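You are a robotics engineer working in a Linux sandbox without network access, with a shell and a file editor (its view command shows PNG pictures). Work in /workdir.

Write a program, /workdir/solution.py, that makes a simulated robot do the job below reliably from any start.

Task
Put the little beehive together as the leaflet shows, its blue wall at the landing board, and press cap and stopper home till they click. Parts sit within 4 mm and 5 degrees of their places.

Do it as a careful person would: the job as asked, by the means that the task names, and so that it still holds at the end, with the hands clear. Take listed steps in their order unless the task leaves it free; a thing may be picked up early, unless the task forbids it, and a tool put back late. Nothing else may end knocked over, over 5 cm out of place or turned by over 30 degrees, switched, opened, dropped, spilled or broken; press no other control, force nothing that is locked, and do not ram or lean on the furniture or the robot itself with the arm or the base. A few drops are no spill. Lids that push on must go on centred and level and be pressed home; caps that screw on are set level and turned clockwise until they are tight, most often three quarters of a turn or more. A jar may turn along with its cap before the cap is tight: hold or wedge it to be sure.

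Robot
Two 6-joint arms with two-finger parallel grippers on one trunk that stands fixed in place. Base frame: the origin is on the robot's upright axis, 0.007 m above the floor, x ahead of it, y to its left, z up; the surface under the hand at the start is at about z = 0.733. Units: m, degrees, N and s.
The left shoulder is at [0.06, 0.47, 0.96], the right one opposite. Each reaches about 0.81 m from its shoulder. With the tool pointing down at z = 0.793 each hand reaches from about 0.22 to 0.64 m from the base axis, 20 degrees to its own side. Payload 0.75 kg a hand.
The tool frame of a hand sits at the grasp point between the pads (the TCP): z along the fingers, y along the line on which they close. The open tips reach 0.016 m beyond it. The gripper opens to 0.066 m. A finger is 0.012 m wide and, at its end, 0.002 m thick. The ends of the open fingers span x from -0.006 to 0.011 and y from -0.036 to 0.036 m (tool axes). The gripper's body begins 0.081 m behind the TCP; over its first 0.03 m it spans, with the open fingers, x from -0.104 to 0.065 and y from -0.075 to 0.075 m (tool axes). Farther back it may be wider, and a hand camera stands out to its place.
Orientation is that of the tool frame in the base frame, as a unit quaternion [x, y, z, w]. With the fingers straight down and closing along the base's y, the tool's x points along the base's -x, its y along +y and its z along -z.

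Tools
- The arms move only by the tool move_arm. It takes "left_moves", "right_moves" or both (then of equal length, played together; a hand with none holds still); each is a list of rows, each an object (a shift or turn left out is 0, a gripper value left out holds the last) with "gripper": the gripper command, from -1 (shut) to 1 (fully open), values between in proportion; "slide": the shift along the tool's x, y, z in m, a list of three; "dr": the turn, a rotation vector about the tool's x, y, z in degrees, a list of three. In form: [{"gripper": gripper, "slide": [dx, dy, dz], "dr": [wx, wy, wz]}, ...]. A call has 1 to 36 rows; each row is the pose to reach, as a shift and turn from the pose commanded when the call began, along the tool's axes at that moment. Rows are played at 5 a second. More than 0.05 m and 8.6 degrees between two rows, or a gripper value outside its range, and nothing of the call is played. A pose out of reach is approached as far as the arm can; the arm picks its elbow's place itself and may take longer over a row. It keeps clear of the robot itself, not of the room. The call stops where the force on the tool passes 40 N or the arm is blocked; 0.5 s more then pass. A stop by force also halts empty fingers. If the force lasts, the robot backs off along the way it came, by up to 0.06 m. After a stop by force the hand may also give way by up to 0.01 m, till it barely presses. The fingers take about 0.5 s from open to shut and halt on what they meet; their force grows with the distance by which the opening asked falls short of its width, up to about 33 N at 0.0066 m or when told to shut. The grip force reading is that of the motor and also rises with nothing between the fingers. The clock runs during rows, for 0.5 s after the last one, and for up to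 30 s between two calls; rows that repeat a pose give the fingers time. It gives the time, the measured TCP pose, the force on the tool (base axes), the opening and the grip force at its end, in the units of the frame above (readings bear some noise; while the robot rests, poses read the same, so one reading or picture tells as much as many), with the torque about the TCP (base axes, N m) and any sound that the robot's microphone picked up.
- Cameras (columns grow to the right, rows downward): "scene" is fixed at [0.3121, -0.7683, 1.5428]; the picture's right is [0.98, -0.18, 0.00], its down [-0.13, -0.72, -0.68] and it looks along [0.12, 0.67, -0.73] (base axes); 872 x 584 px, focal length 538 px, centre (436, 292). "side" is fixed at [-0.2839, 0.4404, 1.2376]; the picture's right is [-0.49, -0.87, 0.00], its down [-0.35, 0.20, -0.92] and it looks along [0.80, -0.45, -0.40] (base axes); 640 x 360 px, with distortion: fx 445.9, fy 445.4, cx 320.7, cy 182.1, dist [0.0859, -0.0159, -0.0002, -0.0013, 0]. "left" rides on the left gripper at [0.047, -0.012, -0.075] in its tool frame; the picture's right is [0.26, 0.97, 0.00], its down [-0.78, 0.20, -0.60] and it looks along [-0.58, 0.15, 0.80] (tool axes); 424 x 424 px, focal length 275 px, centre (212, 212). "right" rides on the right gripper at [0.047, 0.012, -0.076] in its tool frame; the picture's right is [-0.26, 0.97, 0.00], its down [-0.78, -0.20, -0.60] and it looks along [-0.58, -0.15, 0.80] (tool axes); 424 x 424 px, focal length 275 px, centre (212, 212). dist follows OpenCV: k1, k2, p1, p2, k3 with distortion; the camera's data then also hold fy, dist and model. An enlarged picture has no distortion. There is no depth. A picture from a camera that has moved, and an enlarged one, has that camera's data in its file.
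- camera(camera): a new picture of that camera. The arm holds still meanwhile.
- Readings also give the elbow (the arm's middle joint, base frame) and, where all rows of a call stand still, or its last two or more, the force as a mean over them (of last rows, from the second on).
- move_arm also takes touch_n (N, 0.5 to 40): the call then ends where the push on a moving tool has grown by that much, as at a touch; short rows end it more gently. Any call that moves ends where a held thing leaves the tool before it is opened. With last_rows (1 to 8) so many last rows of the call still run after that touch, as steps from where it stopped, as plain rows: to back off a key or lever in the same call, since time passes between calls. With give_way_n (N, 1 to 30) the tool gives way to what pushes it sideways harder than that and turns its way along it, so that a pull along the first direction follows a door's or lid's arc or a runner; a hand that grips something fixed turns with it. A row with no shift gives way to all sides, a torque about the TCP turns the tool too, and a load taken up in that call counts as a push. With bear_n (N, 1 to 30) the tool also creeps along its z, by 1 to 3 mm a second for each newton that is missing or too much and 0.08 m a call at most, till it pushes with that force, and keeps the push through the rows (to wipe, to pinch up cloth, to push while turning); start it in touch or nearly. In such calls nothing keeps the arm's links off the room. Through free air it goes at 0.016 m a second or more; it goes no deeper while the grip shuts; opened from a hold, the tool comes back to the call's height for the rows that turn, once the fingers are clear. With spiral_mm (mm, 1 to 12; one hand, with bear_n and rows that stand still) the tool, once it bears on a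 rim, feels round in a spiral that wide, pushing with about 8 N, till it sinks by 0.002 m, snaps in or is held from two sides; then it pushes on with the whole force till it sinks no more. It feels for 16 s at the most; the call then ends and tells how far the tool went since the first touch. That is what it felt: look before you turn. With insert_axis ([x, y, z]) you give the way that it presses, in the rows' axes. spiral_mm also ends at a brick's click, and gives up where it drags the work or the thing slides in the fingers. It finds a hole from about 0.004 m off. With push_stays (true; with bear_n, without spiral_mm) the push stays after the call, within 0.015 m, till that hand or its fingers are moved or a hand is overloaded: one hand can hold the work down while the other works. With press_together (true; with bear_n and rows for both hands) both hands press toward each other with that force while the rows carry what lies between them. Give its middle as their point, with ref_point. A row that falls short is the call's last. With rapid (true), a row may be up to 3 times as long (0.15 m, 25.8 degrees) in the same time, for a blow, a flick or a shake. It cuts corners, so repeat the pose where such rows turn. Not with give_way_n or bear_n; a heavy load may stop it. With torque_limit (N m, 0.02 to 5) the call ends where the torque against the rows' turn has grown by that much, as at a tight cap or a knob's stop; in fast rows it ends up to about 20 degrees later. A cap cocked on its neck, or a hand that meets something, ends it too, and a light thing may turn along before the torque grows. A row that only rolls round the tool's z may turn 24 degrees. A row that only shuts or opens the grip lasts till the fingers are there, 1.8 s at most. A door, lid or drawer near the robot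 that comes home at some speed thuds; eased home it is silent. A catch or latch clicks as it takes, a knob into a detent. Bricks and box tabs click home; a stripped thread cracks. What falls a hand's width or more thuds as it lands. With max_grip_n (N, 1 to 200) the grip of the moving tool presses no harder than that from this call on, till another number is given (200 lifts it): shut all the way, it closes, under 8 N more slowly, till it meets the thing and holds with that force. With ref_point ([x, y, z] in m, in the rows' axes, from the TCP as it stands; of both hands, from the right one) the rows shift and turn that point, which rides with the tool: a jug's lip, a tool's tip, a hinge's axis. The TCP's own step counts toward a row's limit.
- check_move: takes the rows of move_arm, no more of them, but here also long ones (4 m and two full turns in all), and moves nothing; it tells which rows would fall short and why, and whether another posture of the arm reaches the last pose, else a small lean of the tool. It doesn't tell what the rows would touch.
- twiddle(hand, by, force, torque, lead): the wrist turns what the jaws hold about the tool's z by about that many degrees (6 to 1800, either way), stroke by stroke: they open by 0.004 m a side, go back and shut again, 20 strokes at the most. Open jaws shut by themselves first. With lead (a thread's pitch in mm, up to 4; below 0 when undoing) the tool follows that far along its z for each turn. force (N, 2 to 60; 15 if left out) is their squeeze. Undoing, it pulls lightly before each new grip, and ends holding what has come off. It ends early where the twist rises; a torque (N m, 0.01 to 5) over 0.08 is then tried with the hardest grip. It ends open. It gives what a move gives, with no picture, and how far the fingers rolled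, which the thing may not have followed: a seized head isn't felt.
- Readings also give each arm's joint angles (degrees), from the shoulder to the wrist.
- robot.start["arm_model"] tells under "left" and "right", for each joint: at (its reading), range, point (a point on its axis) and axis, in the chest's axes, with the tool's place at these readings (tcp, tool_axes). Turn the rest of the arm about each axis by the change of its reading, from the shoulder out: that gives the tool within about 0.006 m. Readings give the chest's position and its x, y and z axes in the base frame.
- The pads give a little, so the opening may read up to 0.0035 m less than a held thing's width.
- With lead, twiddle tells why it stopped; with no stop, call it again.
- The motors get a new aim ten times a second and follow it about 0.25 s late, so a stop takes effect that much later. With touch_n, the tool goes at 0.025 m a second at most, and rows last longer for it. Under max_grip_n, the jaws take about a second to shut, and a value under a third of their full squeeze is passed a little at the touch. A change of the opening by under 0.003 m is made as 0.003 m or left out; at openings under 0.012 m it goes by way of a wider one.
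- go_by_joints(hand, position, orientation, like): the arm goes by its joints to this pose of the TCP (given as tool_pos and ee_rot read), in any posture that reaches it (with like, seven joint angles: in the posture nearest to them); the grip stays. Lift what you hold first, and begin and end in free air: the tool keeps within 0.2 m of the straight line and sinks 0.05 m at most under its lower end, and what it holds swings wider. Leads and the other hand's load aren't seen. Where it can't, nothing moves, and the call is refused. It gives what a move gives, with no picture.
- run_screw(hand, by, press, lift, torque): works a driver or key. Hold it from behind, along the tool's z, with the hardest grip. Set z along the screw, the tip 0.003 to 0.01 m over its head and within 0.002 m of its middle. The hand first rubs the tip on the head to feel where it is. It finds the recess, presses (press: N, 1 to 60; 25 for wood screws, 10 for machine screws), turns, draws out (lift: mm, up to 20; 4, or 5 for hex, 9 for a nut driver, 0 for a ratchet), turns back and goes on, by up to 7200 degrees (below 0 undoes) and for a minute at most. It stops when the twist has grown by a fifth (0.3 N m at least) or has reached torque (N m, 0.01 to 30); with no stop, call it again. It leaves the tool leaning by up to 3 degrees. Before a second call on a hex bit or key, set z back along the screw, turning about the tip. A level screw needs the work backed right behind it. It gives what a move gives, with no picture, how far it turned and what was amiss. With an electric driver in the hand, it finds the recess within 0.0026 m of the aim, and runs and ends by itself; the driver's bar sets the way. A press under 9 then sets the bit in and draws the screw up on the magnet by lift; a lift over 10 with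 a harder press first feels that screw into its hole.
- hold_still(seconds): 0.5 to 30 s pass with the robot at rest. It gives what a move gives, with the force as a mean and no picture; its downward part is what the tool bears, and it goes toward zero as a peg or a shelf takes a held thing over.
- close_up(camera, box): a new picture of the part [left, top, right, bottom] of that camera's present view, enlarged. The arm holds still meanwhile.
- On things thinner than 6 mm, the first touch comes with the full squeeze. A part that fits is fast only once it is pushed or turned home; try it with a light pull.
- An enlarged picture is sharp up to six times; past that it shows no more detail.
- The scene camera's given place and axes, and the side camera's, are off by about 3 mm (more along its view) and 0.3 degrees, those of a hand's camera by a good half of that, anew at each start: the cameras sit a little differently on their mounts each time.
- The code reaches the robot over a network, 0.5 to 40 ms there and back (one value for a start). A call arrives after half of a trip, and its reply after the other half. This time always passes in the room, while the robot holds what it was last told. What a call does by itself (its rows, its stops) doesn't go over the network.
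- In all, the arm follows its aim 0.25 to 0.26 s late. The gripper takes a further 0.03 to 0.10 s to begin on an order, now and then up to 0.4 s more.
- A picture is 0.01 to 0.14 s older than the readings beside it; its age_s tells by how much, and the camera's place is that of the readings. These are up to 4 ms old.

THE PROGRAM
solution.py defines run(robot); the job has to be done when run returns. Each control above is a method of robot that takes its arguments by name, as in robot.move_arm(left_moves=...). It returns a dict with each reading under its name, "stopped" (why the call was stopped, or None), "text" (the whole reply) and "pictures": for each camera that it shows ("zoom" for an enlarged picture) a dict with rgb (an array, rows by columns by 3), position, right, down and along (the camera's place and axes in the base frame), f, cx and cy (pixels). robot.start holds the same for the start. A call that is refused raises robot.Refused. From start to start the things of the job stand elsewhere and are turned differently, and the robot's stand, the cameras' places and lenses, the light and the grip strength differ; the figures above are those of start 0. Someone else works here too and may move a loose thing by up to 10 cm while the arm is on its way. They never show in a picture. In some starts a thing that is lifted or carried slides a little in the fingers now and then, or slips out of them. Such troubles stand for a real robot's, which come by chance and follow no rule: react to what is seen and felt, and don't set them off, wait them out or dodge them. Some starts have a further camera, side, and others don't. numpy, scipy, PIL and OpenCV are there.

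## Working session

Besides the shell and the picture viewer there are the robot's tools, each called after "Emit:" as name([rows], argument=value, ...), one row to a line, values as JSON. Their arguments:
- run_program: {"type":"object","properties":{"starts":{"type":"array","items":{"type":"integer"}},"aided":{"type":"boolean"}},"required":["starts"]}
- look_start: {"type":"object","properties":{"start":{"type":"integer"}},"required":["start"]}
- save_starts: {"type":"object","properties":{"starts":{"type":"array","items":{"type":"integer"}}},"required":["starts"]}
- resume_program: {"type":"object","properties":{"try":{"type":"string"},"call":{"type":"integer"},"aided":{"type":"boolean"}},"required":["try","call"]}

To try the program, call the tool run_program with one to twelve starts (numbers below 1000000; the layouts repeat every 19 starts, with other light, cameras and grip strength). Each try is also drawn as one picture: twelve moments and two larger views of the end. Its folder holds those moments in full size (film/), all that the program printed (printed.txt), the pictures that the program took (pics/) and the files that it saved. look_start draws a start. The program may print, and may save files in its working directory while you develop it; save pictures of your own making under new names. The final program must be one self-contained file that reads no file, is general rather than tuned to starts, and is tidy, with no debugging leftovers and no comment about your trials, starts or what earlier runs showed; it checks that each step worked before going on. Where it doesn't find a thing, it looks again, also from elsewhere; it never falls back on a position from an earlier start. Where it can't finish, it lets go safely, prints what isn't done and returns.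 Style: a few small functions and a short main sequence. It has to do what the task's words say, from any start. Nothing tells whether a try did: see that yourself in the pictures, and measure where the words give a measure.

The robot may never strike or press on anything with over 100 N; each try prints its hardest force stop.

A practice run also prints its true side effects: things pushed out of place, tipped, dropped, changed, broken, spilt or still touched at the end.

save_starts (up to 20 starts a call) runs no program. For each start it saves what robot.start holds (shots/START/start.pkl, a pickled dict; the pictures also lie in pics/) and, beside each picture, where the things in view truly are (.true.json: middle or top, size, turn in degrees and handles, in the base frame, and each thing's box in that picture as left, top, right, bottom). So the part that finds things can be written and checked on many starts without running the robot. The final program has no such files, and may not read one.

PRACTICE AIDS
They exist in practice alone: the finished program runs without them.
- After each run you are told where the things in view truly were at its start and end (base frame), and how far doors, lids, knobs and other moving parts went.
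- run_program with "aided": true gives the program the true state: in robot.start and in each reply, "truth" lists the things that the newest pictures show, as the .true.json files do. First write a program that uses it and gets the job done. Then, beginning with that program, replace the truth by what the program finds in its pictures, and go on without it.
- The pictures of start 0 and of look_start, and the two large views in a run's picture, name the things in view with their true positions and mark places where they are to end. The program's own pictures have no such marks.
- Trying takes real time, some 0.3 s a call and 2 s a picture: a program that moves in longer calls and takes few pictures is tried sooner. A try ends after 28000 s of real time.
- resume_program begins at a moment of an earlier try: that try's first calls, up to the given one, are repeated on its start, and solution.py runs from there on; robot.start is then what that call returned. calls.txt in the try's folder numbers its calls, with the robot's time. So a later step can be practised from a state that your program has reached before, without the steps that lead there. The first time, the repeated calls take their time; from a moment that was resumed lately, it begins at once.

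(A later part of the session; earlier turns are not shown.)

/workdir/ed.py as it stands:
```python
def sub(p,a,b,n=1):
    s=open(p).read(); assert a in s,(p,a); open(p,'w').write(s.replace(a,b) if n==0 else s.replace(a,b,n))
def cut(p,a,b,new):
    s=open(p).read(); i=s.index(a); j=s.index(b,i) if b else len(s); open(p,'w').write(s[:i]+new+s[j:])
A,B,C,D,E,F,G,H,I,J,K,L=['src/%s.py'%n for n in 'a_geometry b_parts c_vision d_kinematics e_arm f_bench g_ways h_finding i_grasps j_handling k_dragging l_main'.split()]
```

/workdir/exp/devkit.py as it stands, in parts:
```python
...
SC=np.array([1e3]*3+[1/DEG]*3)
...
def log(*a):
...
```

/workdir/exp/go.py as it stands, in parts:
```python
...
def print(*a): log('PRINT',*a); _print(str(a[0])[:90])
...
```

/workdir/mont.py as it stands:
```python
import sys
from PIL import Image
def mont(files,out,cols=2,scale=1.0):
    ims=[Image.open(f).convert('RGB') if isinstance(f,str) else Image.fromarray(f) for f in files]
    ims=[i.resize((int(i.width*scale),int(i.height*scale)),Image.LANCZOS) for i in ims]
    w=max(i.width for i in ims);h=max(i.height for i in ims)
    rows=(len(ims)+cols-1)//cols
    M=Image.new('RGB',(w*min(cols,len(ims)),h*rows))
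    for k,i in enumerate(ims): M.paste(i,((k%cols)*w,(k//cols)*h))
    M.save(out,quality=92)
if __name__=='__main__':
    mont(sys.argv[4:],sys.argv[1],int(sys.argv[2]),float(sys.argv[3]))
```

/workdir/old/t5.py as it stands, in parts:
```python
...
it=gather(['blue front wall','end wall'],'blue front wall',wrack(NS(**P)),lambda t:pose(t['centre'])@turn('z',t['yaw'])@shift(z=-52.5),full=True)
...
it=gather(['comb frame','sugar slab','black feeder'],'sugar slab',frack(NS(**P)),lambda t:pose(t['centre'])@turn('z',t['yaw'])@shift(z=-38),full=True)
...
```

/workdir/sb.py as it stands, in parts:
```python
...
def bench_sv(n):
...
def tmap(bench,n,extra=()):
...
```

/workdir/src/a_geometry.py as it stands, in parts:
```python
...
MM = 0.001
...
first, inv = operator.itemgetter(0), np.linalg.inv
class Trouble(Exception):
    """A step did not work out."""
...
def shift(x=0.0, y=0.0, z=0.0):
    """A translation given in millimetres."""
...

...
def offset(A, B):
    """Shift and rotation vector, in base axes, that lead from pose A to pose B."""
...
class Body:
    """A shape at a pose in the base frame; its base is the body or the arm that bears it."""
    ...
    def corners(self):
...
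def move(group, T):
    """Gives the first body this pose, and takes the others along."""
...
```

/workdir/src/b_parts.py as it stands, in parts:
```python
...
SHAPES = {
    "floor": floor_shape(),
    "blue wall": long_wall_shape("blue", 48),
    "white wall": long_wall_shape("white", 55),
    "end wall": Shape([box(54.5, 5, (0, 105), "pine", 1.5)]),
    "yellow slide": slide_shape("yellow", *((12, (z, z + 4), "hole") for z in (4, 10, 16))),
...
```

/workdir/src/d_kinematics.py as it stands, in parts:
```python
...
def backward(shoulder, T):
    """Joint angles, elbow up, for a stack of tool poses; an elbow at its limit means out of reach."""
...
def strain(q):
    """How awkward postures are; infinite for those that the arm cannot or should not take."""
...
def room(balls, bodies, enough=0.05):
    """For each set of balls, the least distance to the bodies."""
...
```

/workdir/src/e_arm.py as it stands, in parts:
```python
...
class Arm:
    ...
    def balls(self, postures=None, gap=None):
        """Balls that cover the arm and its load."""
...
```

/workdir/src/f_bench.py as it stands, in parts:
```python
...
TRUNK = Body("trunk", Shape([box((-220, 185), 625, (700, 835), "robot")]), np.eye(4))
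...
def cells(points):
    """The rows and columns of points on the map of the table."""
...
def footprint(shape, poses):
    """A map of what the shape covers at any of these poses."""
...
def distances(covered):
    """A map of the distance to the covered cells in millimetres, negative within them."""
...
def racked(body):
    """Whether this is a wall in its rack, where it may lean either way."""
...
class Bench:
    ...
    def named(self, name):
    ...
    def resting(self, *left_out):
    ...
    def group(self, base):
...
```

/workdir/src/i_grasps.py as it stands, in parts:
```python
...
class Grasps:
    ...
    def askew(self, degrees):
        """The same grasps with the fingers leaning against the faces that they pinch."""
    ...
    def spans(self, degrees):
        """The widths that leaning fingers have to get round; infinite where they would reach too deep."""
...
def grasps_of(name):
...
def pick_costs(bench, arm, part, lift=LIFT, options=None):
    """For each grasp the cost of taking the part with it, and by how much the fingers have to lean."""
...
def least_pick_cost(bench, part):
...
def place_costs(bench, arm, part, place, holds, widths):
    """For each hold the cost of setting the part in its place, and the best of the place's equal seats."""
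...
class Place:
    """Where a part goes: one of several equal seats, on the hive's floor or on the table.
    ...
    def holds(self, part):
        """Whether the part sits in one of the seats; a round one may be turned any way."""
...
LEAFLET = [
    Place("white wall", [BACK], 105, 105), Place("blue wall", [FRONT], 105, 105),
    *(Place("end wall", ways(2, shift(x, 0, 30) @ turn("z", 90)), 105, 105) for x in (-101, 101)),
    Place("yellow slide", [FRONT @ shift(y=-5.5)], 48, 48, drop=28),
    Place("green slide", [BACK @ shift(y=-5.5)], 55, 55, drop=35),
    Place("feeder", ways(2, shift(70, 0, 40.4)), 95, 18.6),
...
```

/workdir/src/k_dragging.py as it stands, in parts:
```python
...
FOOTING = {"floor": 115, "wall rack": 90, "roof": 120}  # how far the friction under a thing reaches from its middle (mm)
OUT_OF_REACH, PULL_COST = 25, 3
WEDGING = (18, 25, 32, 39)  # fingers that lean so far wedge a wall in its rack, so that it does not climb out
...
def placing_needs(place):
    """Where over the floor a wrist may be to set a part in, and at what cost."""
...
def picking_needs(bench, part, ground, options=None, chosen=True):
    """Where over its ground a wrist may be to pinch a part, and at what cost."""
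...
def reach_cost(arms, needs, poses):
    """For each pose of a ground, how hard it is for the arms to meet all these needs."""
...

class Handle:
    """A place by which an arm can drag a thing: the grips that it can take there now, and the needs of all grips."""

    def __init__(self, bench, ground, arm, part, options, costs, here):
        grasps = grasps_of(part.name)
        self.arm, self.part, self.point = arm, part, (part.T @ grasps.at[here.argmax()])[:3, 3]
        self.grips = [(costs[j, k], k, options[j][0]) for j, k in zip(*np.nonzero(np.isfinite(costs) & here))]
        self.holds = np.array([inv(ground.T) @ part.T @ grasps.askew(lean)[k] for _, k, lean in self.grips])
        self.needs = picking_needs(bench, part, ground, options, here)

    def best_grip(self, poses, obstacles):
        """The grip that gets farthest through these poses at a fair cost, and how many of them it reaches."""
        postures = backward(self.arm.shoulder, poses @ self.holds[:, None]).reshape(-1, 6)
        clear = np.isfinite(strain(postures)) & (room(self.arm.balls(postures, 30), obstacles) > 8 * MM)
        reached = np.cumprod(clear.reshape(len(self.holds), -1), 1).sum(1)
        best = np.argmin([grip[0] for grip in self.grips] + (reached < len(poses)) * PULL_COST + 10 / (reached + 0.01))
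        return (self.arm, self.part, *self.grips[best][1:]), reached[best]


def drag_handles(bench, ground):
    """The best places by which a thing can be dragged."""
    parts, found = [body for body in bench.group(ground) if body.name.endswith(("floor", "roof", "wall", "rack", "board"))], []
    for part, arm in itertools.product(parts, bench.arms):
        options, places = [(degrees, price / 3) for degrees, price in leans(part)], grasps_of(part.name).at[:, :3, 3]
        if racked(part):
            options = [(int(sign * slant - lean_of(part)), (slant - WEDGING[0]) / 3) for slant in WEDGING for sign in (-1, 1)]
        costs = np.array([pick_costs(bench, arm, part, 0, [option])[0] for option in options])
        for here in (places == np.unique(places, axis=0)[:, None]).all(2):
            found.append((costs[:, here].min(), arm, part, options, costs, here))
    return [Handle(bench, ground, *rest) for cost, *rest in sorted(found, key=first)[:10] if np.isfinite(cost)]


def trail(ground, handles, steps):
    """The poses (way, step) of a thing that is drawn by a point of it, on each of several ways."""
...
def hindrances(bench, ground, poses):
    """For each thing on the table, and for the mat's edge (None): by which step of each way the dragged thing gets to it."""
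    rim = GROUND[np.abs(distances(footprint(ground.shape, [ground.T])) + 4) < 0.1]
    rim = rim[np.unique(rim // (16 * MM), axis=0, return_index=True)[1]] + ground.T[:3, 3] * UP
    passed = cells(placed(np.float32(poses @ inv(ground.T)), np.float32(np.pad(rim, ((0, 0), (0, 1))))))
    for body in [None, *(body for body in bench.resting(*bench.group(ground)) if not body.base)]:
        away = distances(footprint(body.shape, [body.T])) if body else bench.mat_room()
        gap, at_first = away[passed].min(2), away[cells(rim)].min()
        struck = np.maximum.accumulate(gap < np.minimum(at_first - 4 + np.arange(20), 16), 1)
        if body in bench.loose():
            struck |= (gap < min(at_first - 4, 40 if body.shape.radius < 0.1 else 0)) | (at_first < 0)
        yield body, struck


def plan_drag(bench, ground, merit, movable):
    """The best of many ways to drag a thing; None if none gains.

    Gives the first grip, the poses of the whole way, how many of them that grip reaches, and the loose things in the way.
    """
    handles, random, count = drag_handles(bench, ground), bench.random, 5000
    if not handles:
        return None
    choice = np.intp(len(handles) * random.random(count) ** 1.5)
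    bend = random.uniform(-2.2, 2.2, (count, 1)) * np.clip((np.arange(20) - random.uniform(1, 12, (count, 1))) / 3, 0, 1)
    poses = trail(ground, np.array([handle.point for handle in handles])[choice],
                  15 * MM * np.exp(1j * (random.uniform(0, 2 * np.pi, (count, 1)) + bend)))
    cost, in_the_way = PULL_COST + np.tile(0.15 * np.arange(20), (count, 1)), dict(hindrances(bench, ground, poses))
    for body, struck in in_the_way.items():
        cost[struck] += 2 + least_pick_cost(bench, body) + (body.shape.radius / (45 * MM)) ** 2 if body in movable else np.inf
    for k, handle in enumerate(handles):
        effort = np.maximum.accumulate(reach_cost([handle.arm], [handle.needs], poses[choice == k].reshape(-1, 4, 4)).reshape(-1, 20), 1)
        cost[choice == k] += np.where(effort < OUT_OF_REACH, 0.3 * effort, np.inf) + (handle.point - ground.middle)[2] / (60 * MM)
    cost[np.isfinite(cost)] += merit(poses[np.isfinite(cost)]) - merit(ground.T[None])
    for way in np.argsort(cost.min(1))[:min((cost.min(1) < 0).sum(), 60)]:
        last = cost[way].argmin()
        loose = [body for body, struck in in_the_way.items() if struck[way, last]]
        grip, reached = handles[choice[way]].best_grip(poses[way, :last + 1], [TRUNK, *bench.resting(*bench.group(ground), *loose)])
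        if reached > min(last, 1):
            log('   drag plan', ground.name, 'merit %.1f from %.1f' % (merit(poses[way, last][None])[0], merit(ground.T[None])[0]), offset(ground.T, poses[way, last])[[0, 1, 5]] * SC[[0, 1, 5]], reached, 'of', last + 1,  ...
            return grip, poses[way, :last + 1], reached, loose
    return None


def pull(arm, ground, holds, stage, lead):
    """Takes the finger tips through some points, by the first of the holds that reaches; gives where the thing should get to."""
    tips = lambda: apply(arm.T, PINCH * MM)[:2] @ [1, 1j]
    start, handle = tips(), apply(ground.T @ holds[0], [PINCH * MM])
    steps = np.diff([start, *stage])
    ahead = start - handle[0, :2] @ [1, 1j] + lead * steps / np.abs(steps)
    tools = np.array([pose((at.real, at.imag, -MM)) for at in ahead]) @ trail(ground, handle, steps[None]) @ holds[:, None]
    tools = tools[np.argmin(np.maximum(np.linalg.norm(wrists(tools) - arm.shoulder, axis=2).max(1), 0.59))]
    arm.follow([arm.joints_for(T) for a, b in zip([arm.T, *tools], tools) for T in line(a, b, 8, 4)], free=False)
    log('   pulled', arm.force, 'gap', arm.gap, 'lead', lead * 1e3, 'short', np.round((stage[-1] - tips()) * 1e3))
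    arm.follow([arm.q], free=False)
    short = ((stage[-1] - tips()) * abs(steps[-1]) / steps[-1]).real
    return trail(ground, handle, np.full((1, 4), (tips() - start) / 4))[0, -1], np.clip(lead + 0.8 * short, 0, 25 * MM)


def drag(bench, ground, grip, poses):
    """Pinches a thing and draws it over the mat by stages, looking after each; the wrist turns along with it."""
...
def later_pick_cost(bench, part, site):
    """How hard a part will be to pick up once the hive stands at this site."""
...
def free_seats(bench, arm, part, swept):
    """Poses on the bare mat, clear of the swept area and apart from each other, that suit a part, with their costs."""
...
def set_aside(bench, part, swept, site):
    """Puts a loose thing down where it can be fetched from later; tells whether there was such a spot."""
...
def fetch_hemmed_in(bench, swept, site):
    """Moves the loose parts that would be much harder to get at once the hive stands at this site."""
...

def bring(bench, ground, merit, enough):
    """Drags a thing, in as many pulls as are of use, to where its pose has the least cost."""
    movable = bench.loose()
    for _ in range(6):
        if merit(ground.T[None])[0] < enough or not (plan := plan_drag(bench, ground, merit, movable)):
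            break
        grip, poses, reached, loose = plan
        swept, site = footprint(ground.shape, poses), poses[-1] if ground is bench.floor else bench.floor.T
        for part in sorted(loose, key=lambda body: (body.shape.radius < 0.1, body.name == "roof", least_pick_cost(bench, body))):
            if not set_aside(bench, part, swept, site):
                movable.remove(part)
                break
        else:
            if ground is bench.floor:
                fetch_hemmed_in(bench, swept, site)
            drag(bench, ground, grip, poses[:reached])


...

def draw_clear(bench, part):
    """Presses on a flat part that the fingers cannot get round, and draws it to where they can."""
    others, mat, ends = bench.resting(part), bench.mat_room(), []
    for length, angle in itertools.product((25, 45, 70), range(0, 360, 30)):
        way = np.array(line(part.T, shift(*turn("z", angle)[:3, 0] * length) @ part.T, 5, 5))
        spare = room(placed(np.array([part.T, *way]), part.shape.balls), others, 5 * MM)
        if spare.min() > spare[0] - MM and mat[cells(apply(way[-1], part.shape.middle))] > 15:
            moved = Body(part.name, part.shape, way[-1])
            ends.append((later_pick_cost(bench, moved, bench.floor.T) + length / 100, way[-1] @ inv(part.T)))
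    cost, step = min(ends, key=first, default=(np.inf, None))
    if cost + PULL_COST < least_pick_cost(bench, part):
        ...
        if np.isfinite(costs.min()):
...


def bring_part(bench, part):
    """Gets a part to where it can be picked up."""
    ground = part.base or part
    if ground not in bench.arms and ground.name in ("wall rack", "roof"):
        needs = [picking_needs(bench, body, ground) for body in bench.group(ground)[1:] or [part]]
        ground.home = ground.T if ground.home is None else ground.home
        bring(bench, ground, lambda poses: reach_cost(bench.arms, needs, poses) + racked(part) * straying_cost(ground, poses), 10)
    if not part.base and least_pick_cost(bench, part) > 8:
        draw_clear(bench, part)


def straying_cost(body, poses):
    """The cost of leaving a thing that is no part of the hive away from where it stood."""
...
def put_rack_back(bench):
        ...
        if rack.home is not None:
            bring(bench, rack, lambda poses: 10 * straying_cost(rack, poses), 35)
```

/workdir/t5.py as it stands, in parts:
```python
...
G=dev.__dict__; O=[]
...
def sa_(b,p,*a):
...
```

```bash
cd /workdir && cat > t13.py <<'E'
exec(open('t5.py').read().split("for n in map")[0])
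np.set_printoptions(precision=2)
n=11
bench=bench_sv(n); fl=bench.floor; fl.T=shift(x=900)@fl.T
part=bench.named('white wall')[0]; rk=part.base
def show():
    for h in drag_handles(bench,rk):
        print(h.arm.side,h.part.name,h.point,'d %.3f'%np.linalg.norm((h.point-h.arm.shoulder)[:2]),len(h.grips),'%.1f'%min(h.grips)[0],len(h.needs))
    print([(b.name,reach_cost(bench.arms,[picking_needs(bench,b,rk)],rk.T[None])) for b in bench.group(rk)[1:]])
show(); bring_part(bench,part); print(O); show()
bench.bodies=[b for b in bench.bodies if b.name!='frame']; show()
E
python3 t13.py
```

```text
left end wall [0.67 0.13 0.84] d 0.693 16 5.3 122
left end wall [0.68 0.15 0.84] d 0.695 14 5.3 113
left end wall [0.69 0.17 0.84] d 0.697 14 5.4 102
left end wall [0.7  0.18 0.84] d 0.700 14 5.5 113
left end wall [0.71 0.2  0.84] d 0.704 13 5.7 122
[('white wall', array([65.12], dtype=float32)), ('blue wall', array([58.73], dtype=float32)), ('end wall', array([59.07], dtype=float32)), ('end wall', array([49.78], dtype=float32))]
['wall rack merit 52.9 from 232.7 [ 84.51  99.65 -66.57] 4 of 16 [] left end wall z90 lean 32', 'wall rack merit 21.2 from 240.4 [ 38.41 111.54 -52.52] 7 of 14 [] left end wall z90 lean 32']
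left end wall [0.79 0.25 0.84] d 0.759 1 6.7 122
[('white wall', array([54.], dtype=float32)), ('blue wall', array([43.51], dtype=float32)), ('end wall', array([37.61], dtype=float32)), ('end wall', array([30.16], dtype=float32))]
left end wall [0.79 0.25 0.84] d 0.759 9 2.0 122
left end wall [0.79 0.25 0.8 ] d 0.758 1 5.8 23
[('white wall', array([54.], dtype=float32)), ('blue wall', array([43.51], dtype=float32)), ('end wall', array([37.61], dtype=float32)), ('end wall', array([30.16], dtype=float32))]
```

View /workdir/v/a.jpg

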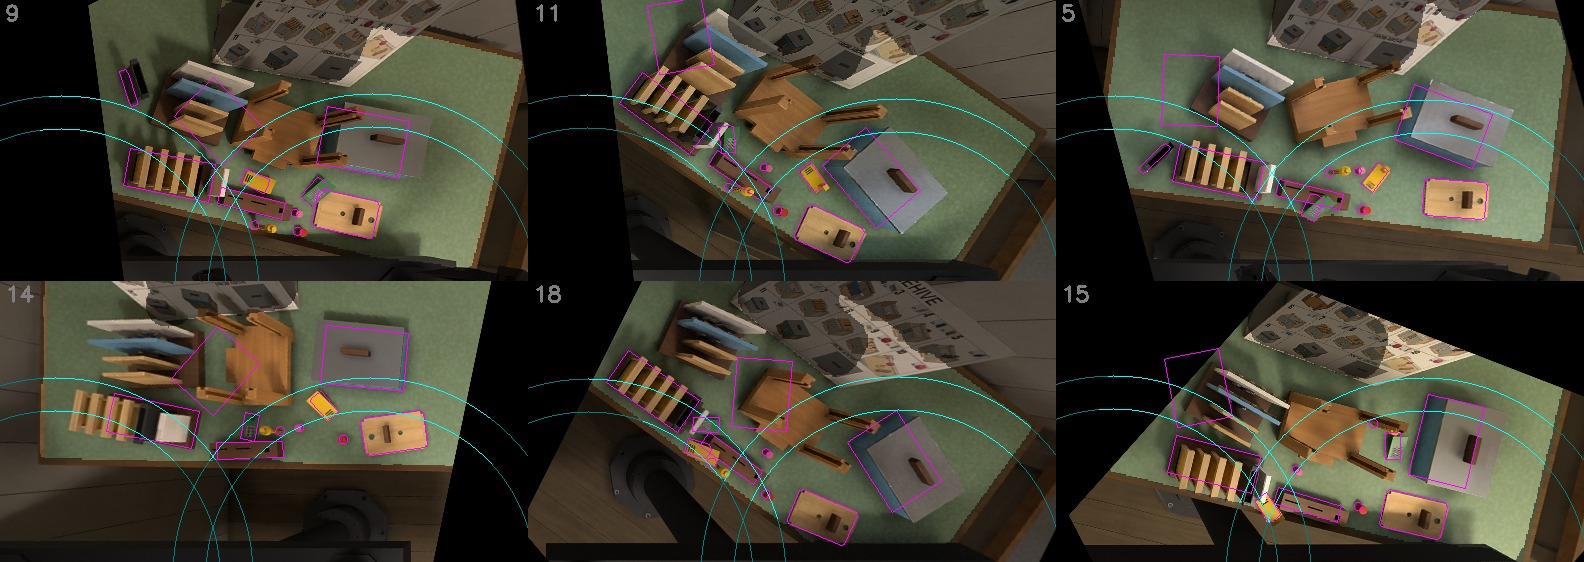

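```bash
cd /workdir && cat > /tmp/e.py <<'E'
from ed import *
cut(K,'class Handle:','def drag_handles','''class Handle:
    """A place by which an arm can drag a thing, with all its grips and the cost of taking each of them now."""

    def __init__(self, bench, ground, arm, part, options, costs, here):
        grasps = grasps_of(part.name)
        self.arm, self.part, self.point = arm, part, (part.T @ grasps.at[here.argmax()])[:3, 3]
        fitting = np.isfinite([grasps.spans(lean) for lean, _ in options]) & here
        self.costs, self.grips = costs[fitting], [(k, options[j][0]) for j, k in zip(*np.nonzero(fitting))]
        self.holds = np.vstack([inv(ground.T) @ part.T @ grasps.askew(lean)[k] for (lean, _), k in zip(options, fitting)])
        self.needs = picking_needs(bench, part, ground, options, here)

    def best_grip(self, poses, obstacles):
        """The best grip to begin with, how many of these poses it reaches, and how many all grips together reach."""
        postures = backward(self.arm.shoulder, poses @ self.holds[:, None])
        clear = np.isfinite(strain(postures))
        clear[clear] = room(self.arm.balls(postures[clear], 30), obstacles) > 8 * MM
        reached = np.cumprod(clear, 1).sum(1)
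        best = np.argmin(self.costs + (reached < len(poses)) * PULL_COST + 10 / (reached + 0.01))
        return (self.arm, self.part, *self.grips[best]), reached[best], np.cumprod(clear.sum(0) > 2).sum()


''')
cut(K,'def plan_drag','def pull(','''class Goal:
    """What a thing is dragged for: a quick estimate of what its poses cost, and the parts to be picked from it."""

    def __init__(self, ground, estimate, enough, parts=()):
        self.ground, self.estimate, self.enough, self.parts = ground, estimate, enough, parts

    def cost(self, bench, T):
        group, now = bench.group(self.ground), self.ground.T
        move(group, T)
        picks = sum(min(least_pick_cost(bench, part), OUT_OF_REACH) for part in self.parts)
        move(group, now)
        return max(picks, self.estimate(T[None])[0])


def random_drags(bench, ground, handles, movable, count=6000):
    """Many ways to drag a thing: the handle of each, and for each step the pose, the cost and what is in the way."""
    random, steps = bench.random, np.arange(STEPS)
    choice = np.intp(len(handles) * random.random(count) ** 1.5)
    bend = random.normal(0, 1.1, (count, 1)) * np.clip((steps - random.uniform(1, 12, (count, 1))) / 3, 0, 1)
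    poses = trail(ground, np.array([handle.point for handle in handles])[choice],
                  15 * MM * np.exp(1j * (random.uniform(0, 2 * np.pi, (count, 1)) + bend)))
    cost, in_the_way = PULL_COST + np.tile(0.15 * steps, (count, 1)), dict(hindrances(bench, ground, poses))
    for body, struck in in_the_way.items():
        cost[struck] += 2 + least_pick_cost(bench, body) + (body.shape.radius / (45 * MM)) ** 2 if body in movable else np.inf
    for k, handle in enumerate(handles):
        effort, open_ = np.zeros_like(cost), np.isfinite(cost) & (choice == k)[:, None]
        effort[open_] = reach_cost([handle.arm], [handle.needs], poses[open_])
        effort = np.maximum.accumulate(effort, 1)
        cost += np.where(effort < OUT_OF_REACH, 0.3 * effort, np.inf) + open_ * (handle.point - ground.middle)[2] / (60 * MM)
    return choice, poses, cost, in_the_way


def plan_drag(bench, goal, movable):
    """The best way to drag a thing; None if there is no need or no gain.

    Gives the first grip, the poses of the whole way, how many of them that grip reaches, and the loose things in the way.
    """
    ground, now = goal.ground, goal.cost(bench, goal.ground.T)
    if now < goal.enough or not (handles := drag_handles(bench, ground)):
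        return None
    choice, poses, cost, in_the_way = random_drags(bench, ground, handles, movable)
    after = np.zeros_like(cost)
    after[np.isfinite(cost)] = goal.estimate(poses[np.isfinite(cost)])
    near = lambda T: np.linalg.norm((poses - T)[..., :2, ::3] * [0.15, 1], axis=(2, 3)) < 30 * MM
    for _ in range(60):
        way, last = np.unravel_index(np.argmin(cost + after), cost.shape)
        if cost[way, last] + after[way, last] >= now:
            break
        loose = [body for body, struck in in_the_way.items() if struck[way, last]]
        grip, reached, covered = handles[choice[way]].best_grip(poses[way, :last + 1], [TRUNK, *bench.resting(*bench.group(ground), *loose)])
        if (stuck := max(covered, reached) if reached > min(last, 1) else reached) <= last:
            cost[np.maximum.accumulate(near(poses[way, stuck]), 1) & (choice == choice[way])[:, None] if stuck > 3 else way] = np.inf
        elif (truly := goal.cost(bench, poses[way, last])) > after[way, last] + 2:
            after = np.maximum(after, truly * near(poses[way, last]))
        else:
            log('   drag plan', ground.name, 'merit %.1f from %.1f' % (truly, now), offset(ground.T, poses[way, last])[[0, 1, 5]] * SC[[0, 1, 5]], reached, 'of', last + 1, 'try', _, [b.name for b in loose])
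            return grip, poses[way, :last + 1], reached, loose
    return None


''')
sub(K,'np.arange(20), 16), 1)','np.arange(STEPS), 16), 1)')
sub(K,'OUT_OF_REACH, PULL_COST = 25, 3','OUT_OF_REACH, PULL_COST, STEPS = 25, 3, 24')
cut(K,'def bring(','def draw_clear','''def bring(bench, goal):
    """Drags a thing, in as many pulls as are of use, to where its pose has the least cost."""
    ground, movable = goal.ground, bench.loose()
    for _ in range(7):
        if not (plan := plan_drag(bench, goal, movable)):
            break
        grip, poses, reached, loose = plan
        swept, site = footprint(ground.shape, poses), poses[-1] if ground is bench.floor else bench.floor.T
        for part in sorted(loose, key=lambda body: (body.shape.radius < 0.1, body.name == "roof", least_pick_cost(bench, body))):
            if not set_aside(bench, part, swept, site):
                movable.remove(part)
                break
        else:
            if ground is bench.floor:
                fetch_hemmed_in(bench, swept, site)
            drag(bench, ground, grip, poses[:reached])


def picking_goal(bench, ground):
    """To get at the roof, or at all the walls in their rack."""
    parts = bench.group(ground)[1:] or [ground]
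    needs = [picking_needs(bench, part, ground) for part in parts]
    ground.home = ground.T if ground.home is None else ground.home
    return Goal(ground, lambda poses: reach_cost(bench.arms, needs, poses) + racked(parts[0]) * straying_cost(ground, poses), 10, parts)


def rack_way(bench):
    """A map of where the wall rack would be drawn if the hive were out of the way."""
    without = copy.copy(bench)
    without.bodies = bench.resting(bench.floor)
    plans = [plan_drag(without, picking_goal(without, rack), without.loose()) for rack in bench.named("wall rack")]
    return footprint(SHAPES["wall rack"], [T for plan in plans if plan for T in plan[1]])


def bring_hive(bench):
    """Sees to it that the arms get to the hive's empty places, and to the parts round it."""
    floor, needs = bench.floor, [placing_needs(place) for place in LEAFLET if not place.part]
    reach = lambda poses: 1.5 * reach_cost(bench.arms, needs, poses)
    if len(bench.group(floor)) > 1:
        return bring(bench, Goal(floor, reach, 1.5 * OUT_OF_REACH))
    away = distances(rack_way(bench))
    bring(bench, Goal(floor, lambda poses: reach(poses) + np.maximum(160 - away[cells(poses[:, :3, 3])], 0) / 2, 22))
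    fetch_hemmed_in(bench, footprint(floor.shape, [floor.T]), floor.T)


''')
cut(K,'''        needs = [picking_needs(bench, body, ground) for body in bench.group(ground)[1:] or [part]]''','''    if not part.base and least_pick''','''        bring(bench, picking_goal(bench, ground))
''')
sub(K,'bring(bench, rack, lambda poses: 10 * straying_cost(rack, poses), 35)','bring(bench, Goal(rack, lambda poses: 10 * straying_cost(rack, poses), 35))')
E
PYTHONPATH=$PYTHONPATH:/workdir python3 /tmp/e.py; ./par t5.py
```

```text
/workdir/src/f_bench.py:26: RuntimeWarning: overflow encountered in divide
  away = lambda area: cv2.distanceTransform(np.uint8(~area), cv2.DIST_L2, 5) * CELL / MM
0 19s d 0.46 rack 0 0 
    floor merit 14.6 [ -93 -312 -8] 24 of 24 try 0  [crow 0] [roof 9] [gree 1] [cap 1] right floor z118 lean 0
1 19s d 0.55 rack 0 0 
    floor merit 40.2 [-46 18 12] 5 of 5 try 0  [cage 0] [gree 2] left floor z118 lean 0 
    floor merit 33.1 [-14 -7 -7] 2 of 2 try 0  [cage 0] left floor z118 lean 0 
    draw roof [-61 -35]
2 21s d 0.50 yello 0>6 | rack 28 15 
    wall rack merit 7.9 [-53 8 -20] 5 of 5 try 1  
    wall rack merit 7.9 [-53 9 -20] 5 of 5 try 0  right end wall z90 lean 18 
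    wall rack merit 0.0 [27 -1 5] 2 of 2 try 0  right wall rack z11 lean 0
3 22s d 0.43 rack 28 8 
    wall rack merit 6.9 [ -2 -75 45] 10 of 10 try 0  
    floor merit 12.7 [ -93 -293 22] 22 of 22 try 0  [roof 0] right floor z118 lean 0 
    wall rack merit 6.9 [ -3 -75 45] 10 of 10 try 0  left end wall z90 lean 18 
    wall rack merit 0.0 [ 12 51 -37] 8 of 8 try 0  left wall rack z11 lean 0
4 14s d 0.45 cage inf>1 | rack 0 0 
    floor merit 13.7 [ -73 -333 2] 24 of 24 try 0  [crow 0] [roof 2] [yell 1] [cap 1] right floor z118 lean 0
5 31s d 0.49 rack 29 16 
    wall rack merit 5.9 [ 10 102 -60] 13 of 13 try 0  
    floor merit 18.8 [-131 -73 -34] 13 of 13 try 0  [cage 0] [yell 0] [cap 1] right floor z118 lean 0 
    wall rack merit 5.7 [ 2 115 -64] 14 of 14 try 0  left end wall z90 lean 18 
    wall rack merit 0.0 [ -7 -90 48] 11 of 11 try 0  left wall rack z11 lean 0
6 31s d 0.47 rack 30 17 
    wall rack merit 5.5 [ -5 114 -57] 13 of 13 try 0  
    floor merit 25.8 [-71 -68 -24] 9 of 9 try 0  [green slide FAILS] 
    floor merit 17.2 [ -84 -173 -61] 19 of 19 try 0  [roof 0] [stop 0] right floor z118 lean 0 
    wall rack merit 5.6 [ -6 102 -53] 12 of 12 try 0  left end wall z90 lean 18 
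    draw yellow slide [-22 12] 
    wall rack merit 0.0 [ 3 -77 37] 9 of 9 try 0  left wall rack z11 lean 0
7 26s d 0.48 rack 0 0 
    floor merit 13.8 [-117 -290 -9] 23 of 23 try 0  [crow 0] [roof 2] [stop 1] [green slide FAILS] 
    floor merit 302.3 [ 79 -271 31] 18 of 24 try 0  [roof 1] right floor z118 lean 0 
    floor merit 25.0 [-152 -99 57] 19 of 19 try 0  right floor z118 lean 0 
    floor merit 19.6 [-14 0 -1] 1 of 1 try 0  [cap 6] right floor z118 lean 0
8 27s d 0.46 rack 27 14 
    wall rack merit 3.3 [-27 10 14] 3 of 3 try 0  
    floor merit 13.5 [-129 -295 -4] 24 of 24 try 0  [crow 0] [roof 1] [cap 1] right floor z118 lean 0 
    wall rack merit 3.3 [-27 10 14] 3 of 3 try 0  left blue wall z95 lean 18
9 30s d 0.44 rack 96 26 
    wall rack merit 6.3 [-52 -87 -16] 3 of 7 try 0  
    floor merit 13.0 [ -45 -279 -32] 21 of 21 try 0  [roof 0] right floor z118 lean 0 
    wall rack merit 6.4 [-51 -89 -16] 3 of 7 try 0  right blue wall z95 lean 18 
    wall rack merit 6.1 [-22 -57 -18] 5 of 5 try 0  right white wall z60 lean -18
/workdir/src/f_bench.py:26: RuntimeWarning: overflow encountered in divide
  away = lambda area: cv2.distanceTransform(np.uint8(~area), cv2.DIST_L2, 5) * CELL / MM
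10 32s d 0.50 yello 0>6 | rack 27 14 
    wall rack merit 5.7 [-24 17 14] 3 of 3 try 0  
    floor merit 28.4 [-50 -37 13] 5 of 5 try 0  [cage 0] [cap 1] right floor z118 lean 0 
    floor merit 20.5 [-7 -2 -4] 1 of 1 try 0  right floor z118 lean 0 
    wall rack merit 5.7 [-25 16 14] 3 of 3 try 0  left blue wall z95 lean 18
11 32s d 0.43 white inf>0 | blue  inf>0 | end w inf>0 | end w inf>0 | rack 120 52 
    wall rack merit 164.0 [ 51 37 -35] 8 of 8 try 3  
    floor merit 12.7 [-160 -193 23] 18 of 18 try 0  [roof 0] [yell 1] right floor z118 lean 0 
    wall rack merit 166.7 [ 57 49 -33] 10 of 10 try 3  left end wall z90 lean 39 
    wall rack merit 119.2 [ 19 21 -19] 4 of 4 try 52  left end wall z90 lean 25
12 22s d 0.45 rack 0 0 
    floor merit 12.8 [-47 -67 1] 6 of 6 try 0  [yell 0] [cap 1] [stop 1] right floor z118 lean 0
13 19s d 0.47 rack 0 0 
    floor merit 15.3 [ -90 -255 -60] 24 of 24 try 0  [crow 0] [roof 1] [cage 0] [cap 1] right floor z118 lean 0
14 87s d 0.56 white 6>1 | blue  3>inf | yello 0>inf | frame 0>5 | rack 92 38 
    wall rack merit 58.8 [ 2 -38 23] 5 of 5 try 1  
    floor merit 18.6 [-152 -185 61] 24 of 24 try 0  [crow 0] [roof FAILS] 
    floor merit 235.9 [-90 -58 -6] 9 of 9 try 0  [yell 0] [cage 0] [green slide FAILS] 
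    floor merit 469.0 [-27 -33 -22] 6 of 6 try 0  [cap 1] right floor z118 lean -10 
    floor merit 382.4 [-6 6 -4] 1 of 1 try 0  right floor z118 lean 0 
    floor merit 352.7 [-11 -6 2] 1 of 1 try 0  right floor z118 lean 0 
    floor merit 345.8 [-2 -8 4] 1 of 1 try 0  [cap 1] right floor z118 lean 0 
    wall rack merit 58.9 [ 2 -38 23] 5 of 5 try 0  left end wall z90 lean 18 
    wall rack merit 18.7 [ -9 -43 15] 4 of 4 try 0  left end wall z90 lean 18 
    floor merit 13.5 [-143 -187 -66] 23 of 23 try 0  [roof FAILS] 
    floor merit 222.2 [-26 24 -14] 4 of 4 try 0  [gree 2] right floor z118 lean 0 
    floor merit 12.7 [-120 -219 -54] 23 of 23 try 0  [roof FAILS] 
    floor merit 143.2 [-6 14 -1] 1 of 1 try 0  right floor z118 lean -5 
    floor merit 133.2 [-6 -7 3] 1 of 1 try 0  right floor z118 lean 0 
    floor merit 127.7 [-6 -7 3] 1 of 1 try 0  right floor z118 lean 0 
    floor merit 115.5 [-10 -6 2] 1 of 1 try 0  right floor z118 lean 0 
    floor merit 105.4 [-11 3 3] 1 of 1 try 0  right blue wall z95 lean -5 
    floor merit 92.9 [-15 -2 -1] 1 of 1 try 0  [cap 1] right floor z118 lean 0 
    floor merit 47.3 [-3 10 3] 1 of 1 try 0  right end wall z90 lean 5 
    floor merit 41.0 [-16 -15 11] 3 of 3 try 0  right floor z118 lean 0 
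    roof merit 0.1 [-85 12 -9] 6 of 6 try 0  right roof z55 lean -20
15 27s d 0.46 rack 14 18 
    wall rack merit 5.2 [ 26 79 -50] 11 of 11 try 0  
    floor merit 13.3 [-93 -50 14] 8 of 8 try 0  [cage 0] [cap 1] right floor z118 lean 0 
    wall rack merit 5.2 [ 25 80 -50] 11 of 11 try 0  left end wall z90 lean 18 
    wall rack merit 0.0 [-22 -72 32] 8 of 8 try 0  left wall rack z11 lean 0
16 27s d 0.44 rack 28 14 
    wall rack merit 3.9 [ 2 -23 14] 3 of 3 try 0  
    floor merit 12.7 [-171 -234 -25] 20 of 20 try 0  [crow 0] [roof 0] [gree 0] [cap 1] right floor z118 lean 0 
    wall rack merit 3.9 [ 2 -23 14] 3 of 3 try 0  left end wall z90 lean 18
17 29s d 0.45 rack 30 13 
    wall rack merit 0.4 [-28 14 16] 4 of 4 try 0  
    floor merit 14.5 [ -75 -272 -53] 24 of 24 try 0  [crow 0] [roof 1] [cap 2] right floor z118 lean 0 
    wall rack merit 0.8 [-29 -1 13] 3 of 3 try 0  left end wall z90 lean 18
18 32s d 0.49 rack 187 77 
    wall rack merit 103.7 [-62 -71 42] 7 of 10 try 0  
    floor merit 17.1 [ -84 -108 -64] 18 of 18 try 0  right floor z118 lean 10 
    wall rack merit 151.4 [-59 -70 35] 6 of 9 try 1  left end wall z90 lean 39 
    wall rack merit 141.1 [ 87 125 -76] 5 of 18 try 0  left end wall z90 lean 39 
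    wall rack merit 140.1 [-41 -60 34] 8 of 8 try 1  left end wall z90 lean 39 
    wall rack merit 13.5 [-81 -69 39] 9 of 10 try 0  left end wall z90 lean 18
```

```bash
cd /workdir && cat > t13.py <<'E'
exec(open('t5.py').read().split("for n in map")[0])
np.set_printoptions(precision=1)
def dbg(bench,part,swept,site):
    r=sa_(bench,part,swept,site)
    if not r:
        arm, picks = min(((arm, pick_costs(bench, arm, part)[0]) for arm in bench.arms), key=lambda item: item[1].min())
        g=grasps_of(part.name); lean=pick_costs(bench, arm, part)[1]; s=picks<picks.min()+6
        print(n,part.name,arm.side,'picks',np.sort(picks)[:5],lean[s][:8],g.width[s][:8],'up',part.T[2,:3],'z',(part.corners[:,2].min()-bench.table.T[2,3])*1e3)
        for cost, seat in itertools.islice(free_seats(bench, arm, part, swept), 5):
            place = Place(part.name, [seat], entry=10)
            print('   %.1f'%cost,seat[:2,3]*1e3,'place %.1f'%place_costs(bench, arm, part, place, g.T[s], g.width[s])[0].min(),'later %.1f'%later_pick_cost(bench, Body(part.name, part.shape, seat), site))
        Image.fromarray(tmap(bench,n,[Body('x',SHAPES['floor'],site)])).save(f'v/m{n:02d}.png')
        raise Trouble('')
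    return r
G['set_aside']=dbg
for n in map(int,sys.argv[1:]):
    bench=bench_sv(n)
    try: bring_hive(bench)
    except Trouble: pass
E
(python3 t13.py 6 7 > /tmp/a.txt 2>&1 & python3 t13.py 14 > /tmp/b.txt 2>&1; wait; cat /tmp/a.txt /tmp/b.txt); python3 mont.py v/a.jpg 3 1 v/m{06,07,14,00,01,04}.png
```

```text
/workdir/src/f_bench.py:26: RuntimeWarning: overflow encountered in divide
  away = lambda area: cv2.distanceTransform(np.uint8(~area), cv2.DIST_L2, 5) * CELL / MM
6 green slide right picks [0.  0.  0.1 0.1 0.1] [ 0.  5.  5.  0.  0.  0.  0. -5.] [15. 44. 44. 44. 44. 44. 44. 44.] up [-0.   0.8  0.6] z -1.5443013919895776
   1.9 [ 344.8 -315.8] place inf later 0.0
   2.4 [ 303.5 -621.8] place 0.7 later 0.0
   2.4 [ 275.8 -607.2] place 0.3 later 0.0
   2.4 [ 342.4 -646.2] place inf later 0.0
   2.4 [ 350.2 -641.6] place 0.3 later 0.0
7 green slide right picks [1.2 1.8 inf inf inf] [ 0. -5.] [15.7 15.7] up [ 0.3 -0.9  0. ] z -3.374718970068691
14 roof right picks [7.  7.  7.2 7.3 7.6] [-20. -20. -20. -20. -20. -20. -20. -20.] [15.2 15.2 15.2 15.2 15.2 15.2 15.2 15.2] up [0. 0. 1.] z 0.01665620678359403
   1.1 [ 736. -584.] place inf later 0.6
   1.2 [ 752. -568.] place inf later 1.2
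   1.2 [ 752. -552.] place inf later 1.1
   1.4 [ 736. -552.] place inf later 0.2
   1.5 [ 752. -536.] place inf later 0.8
```

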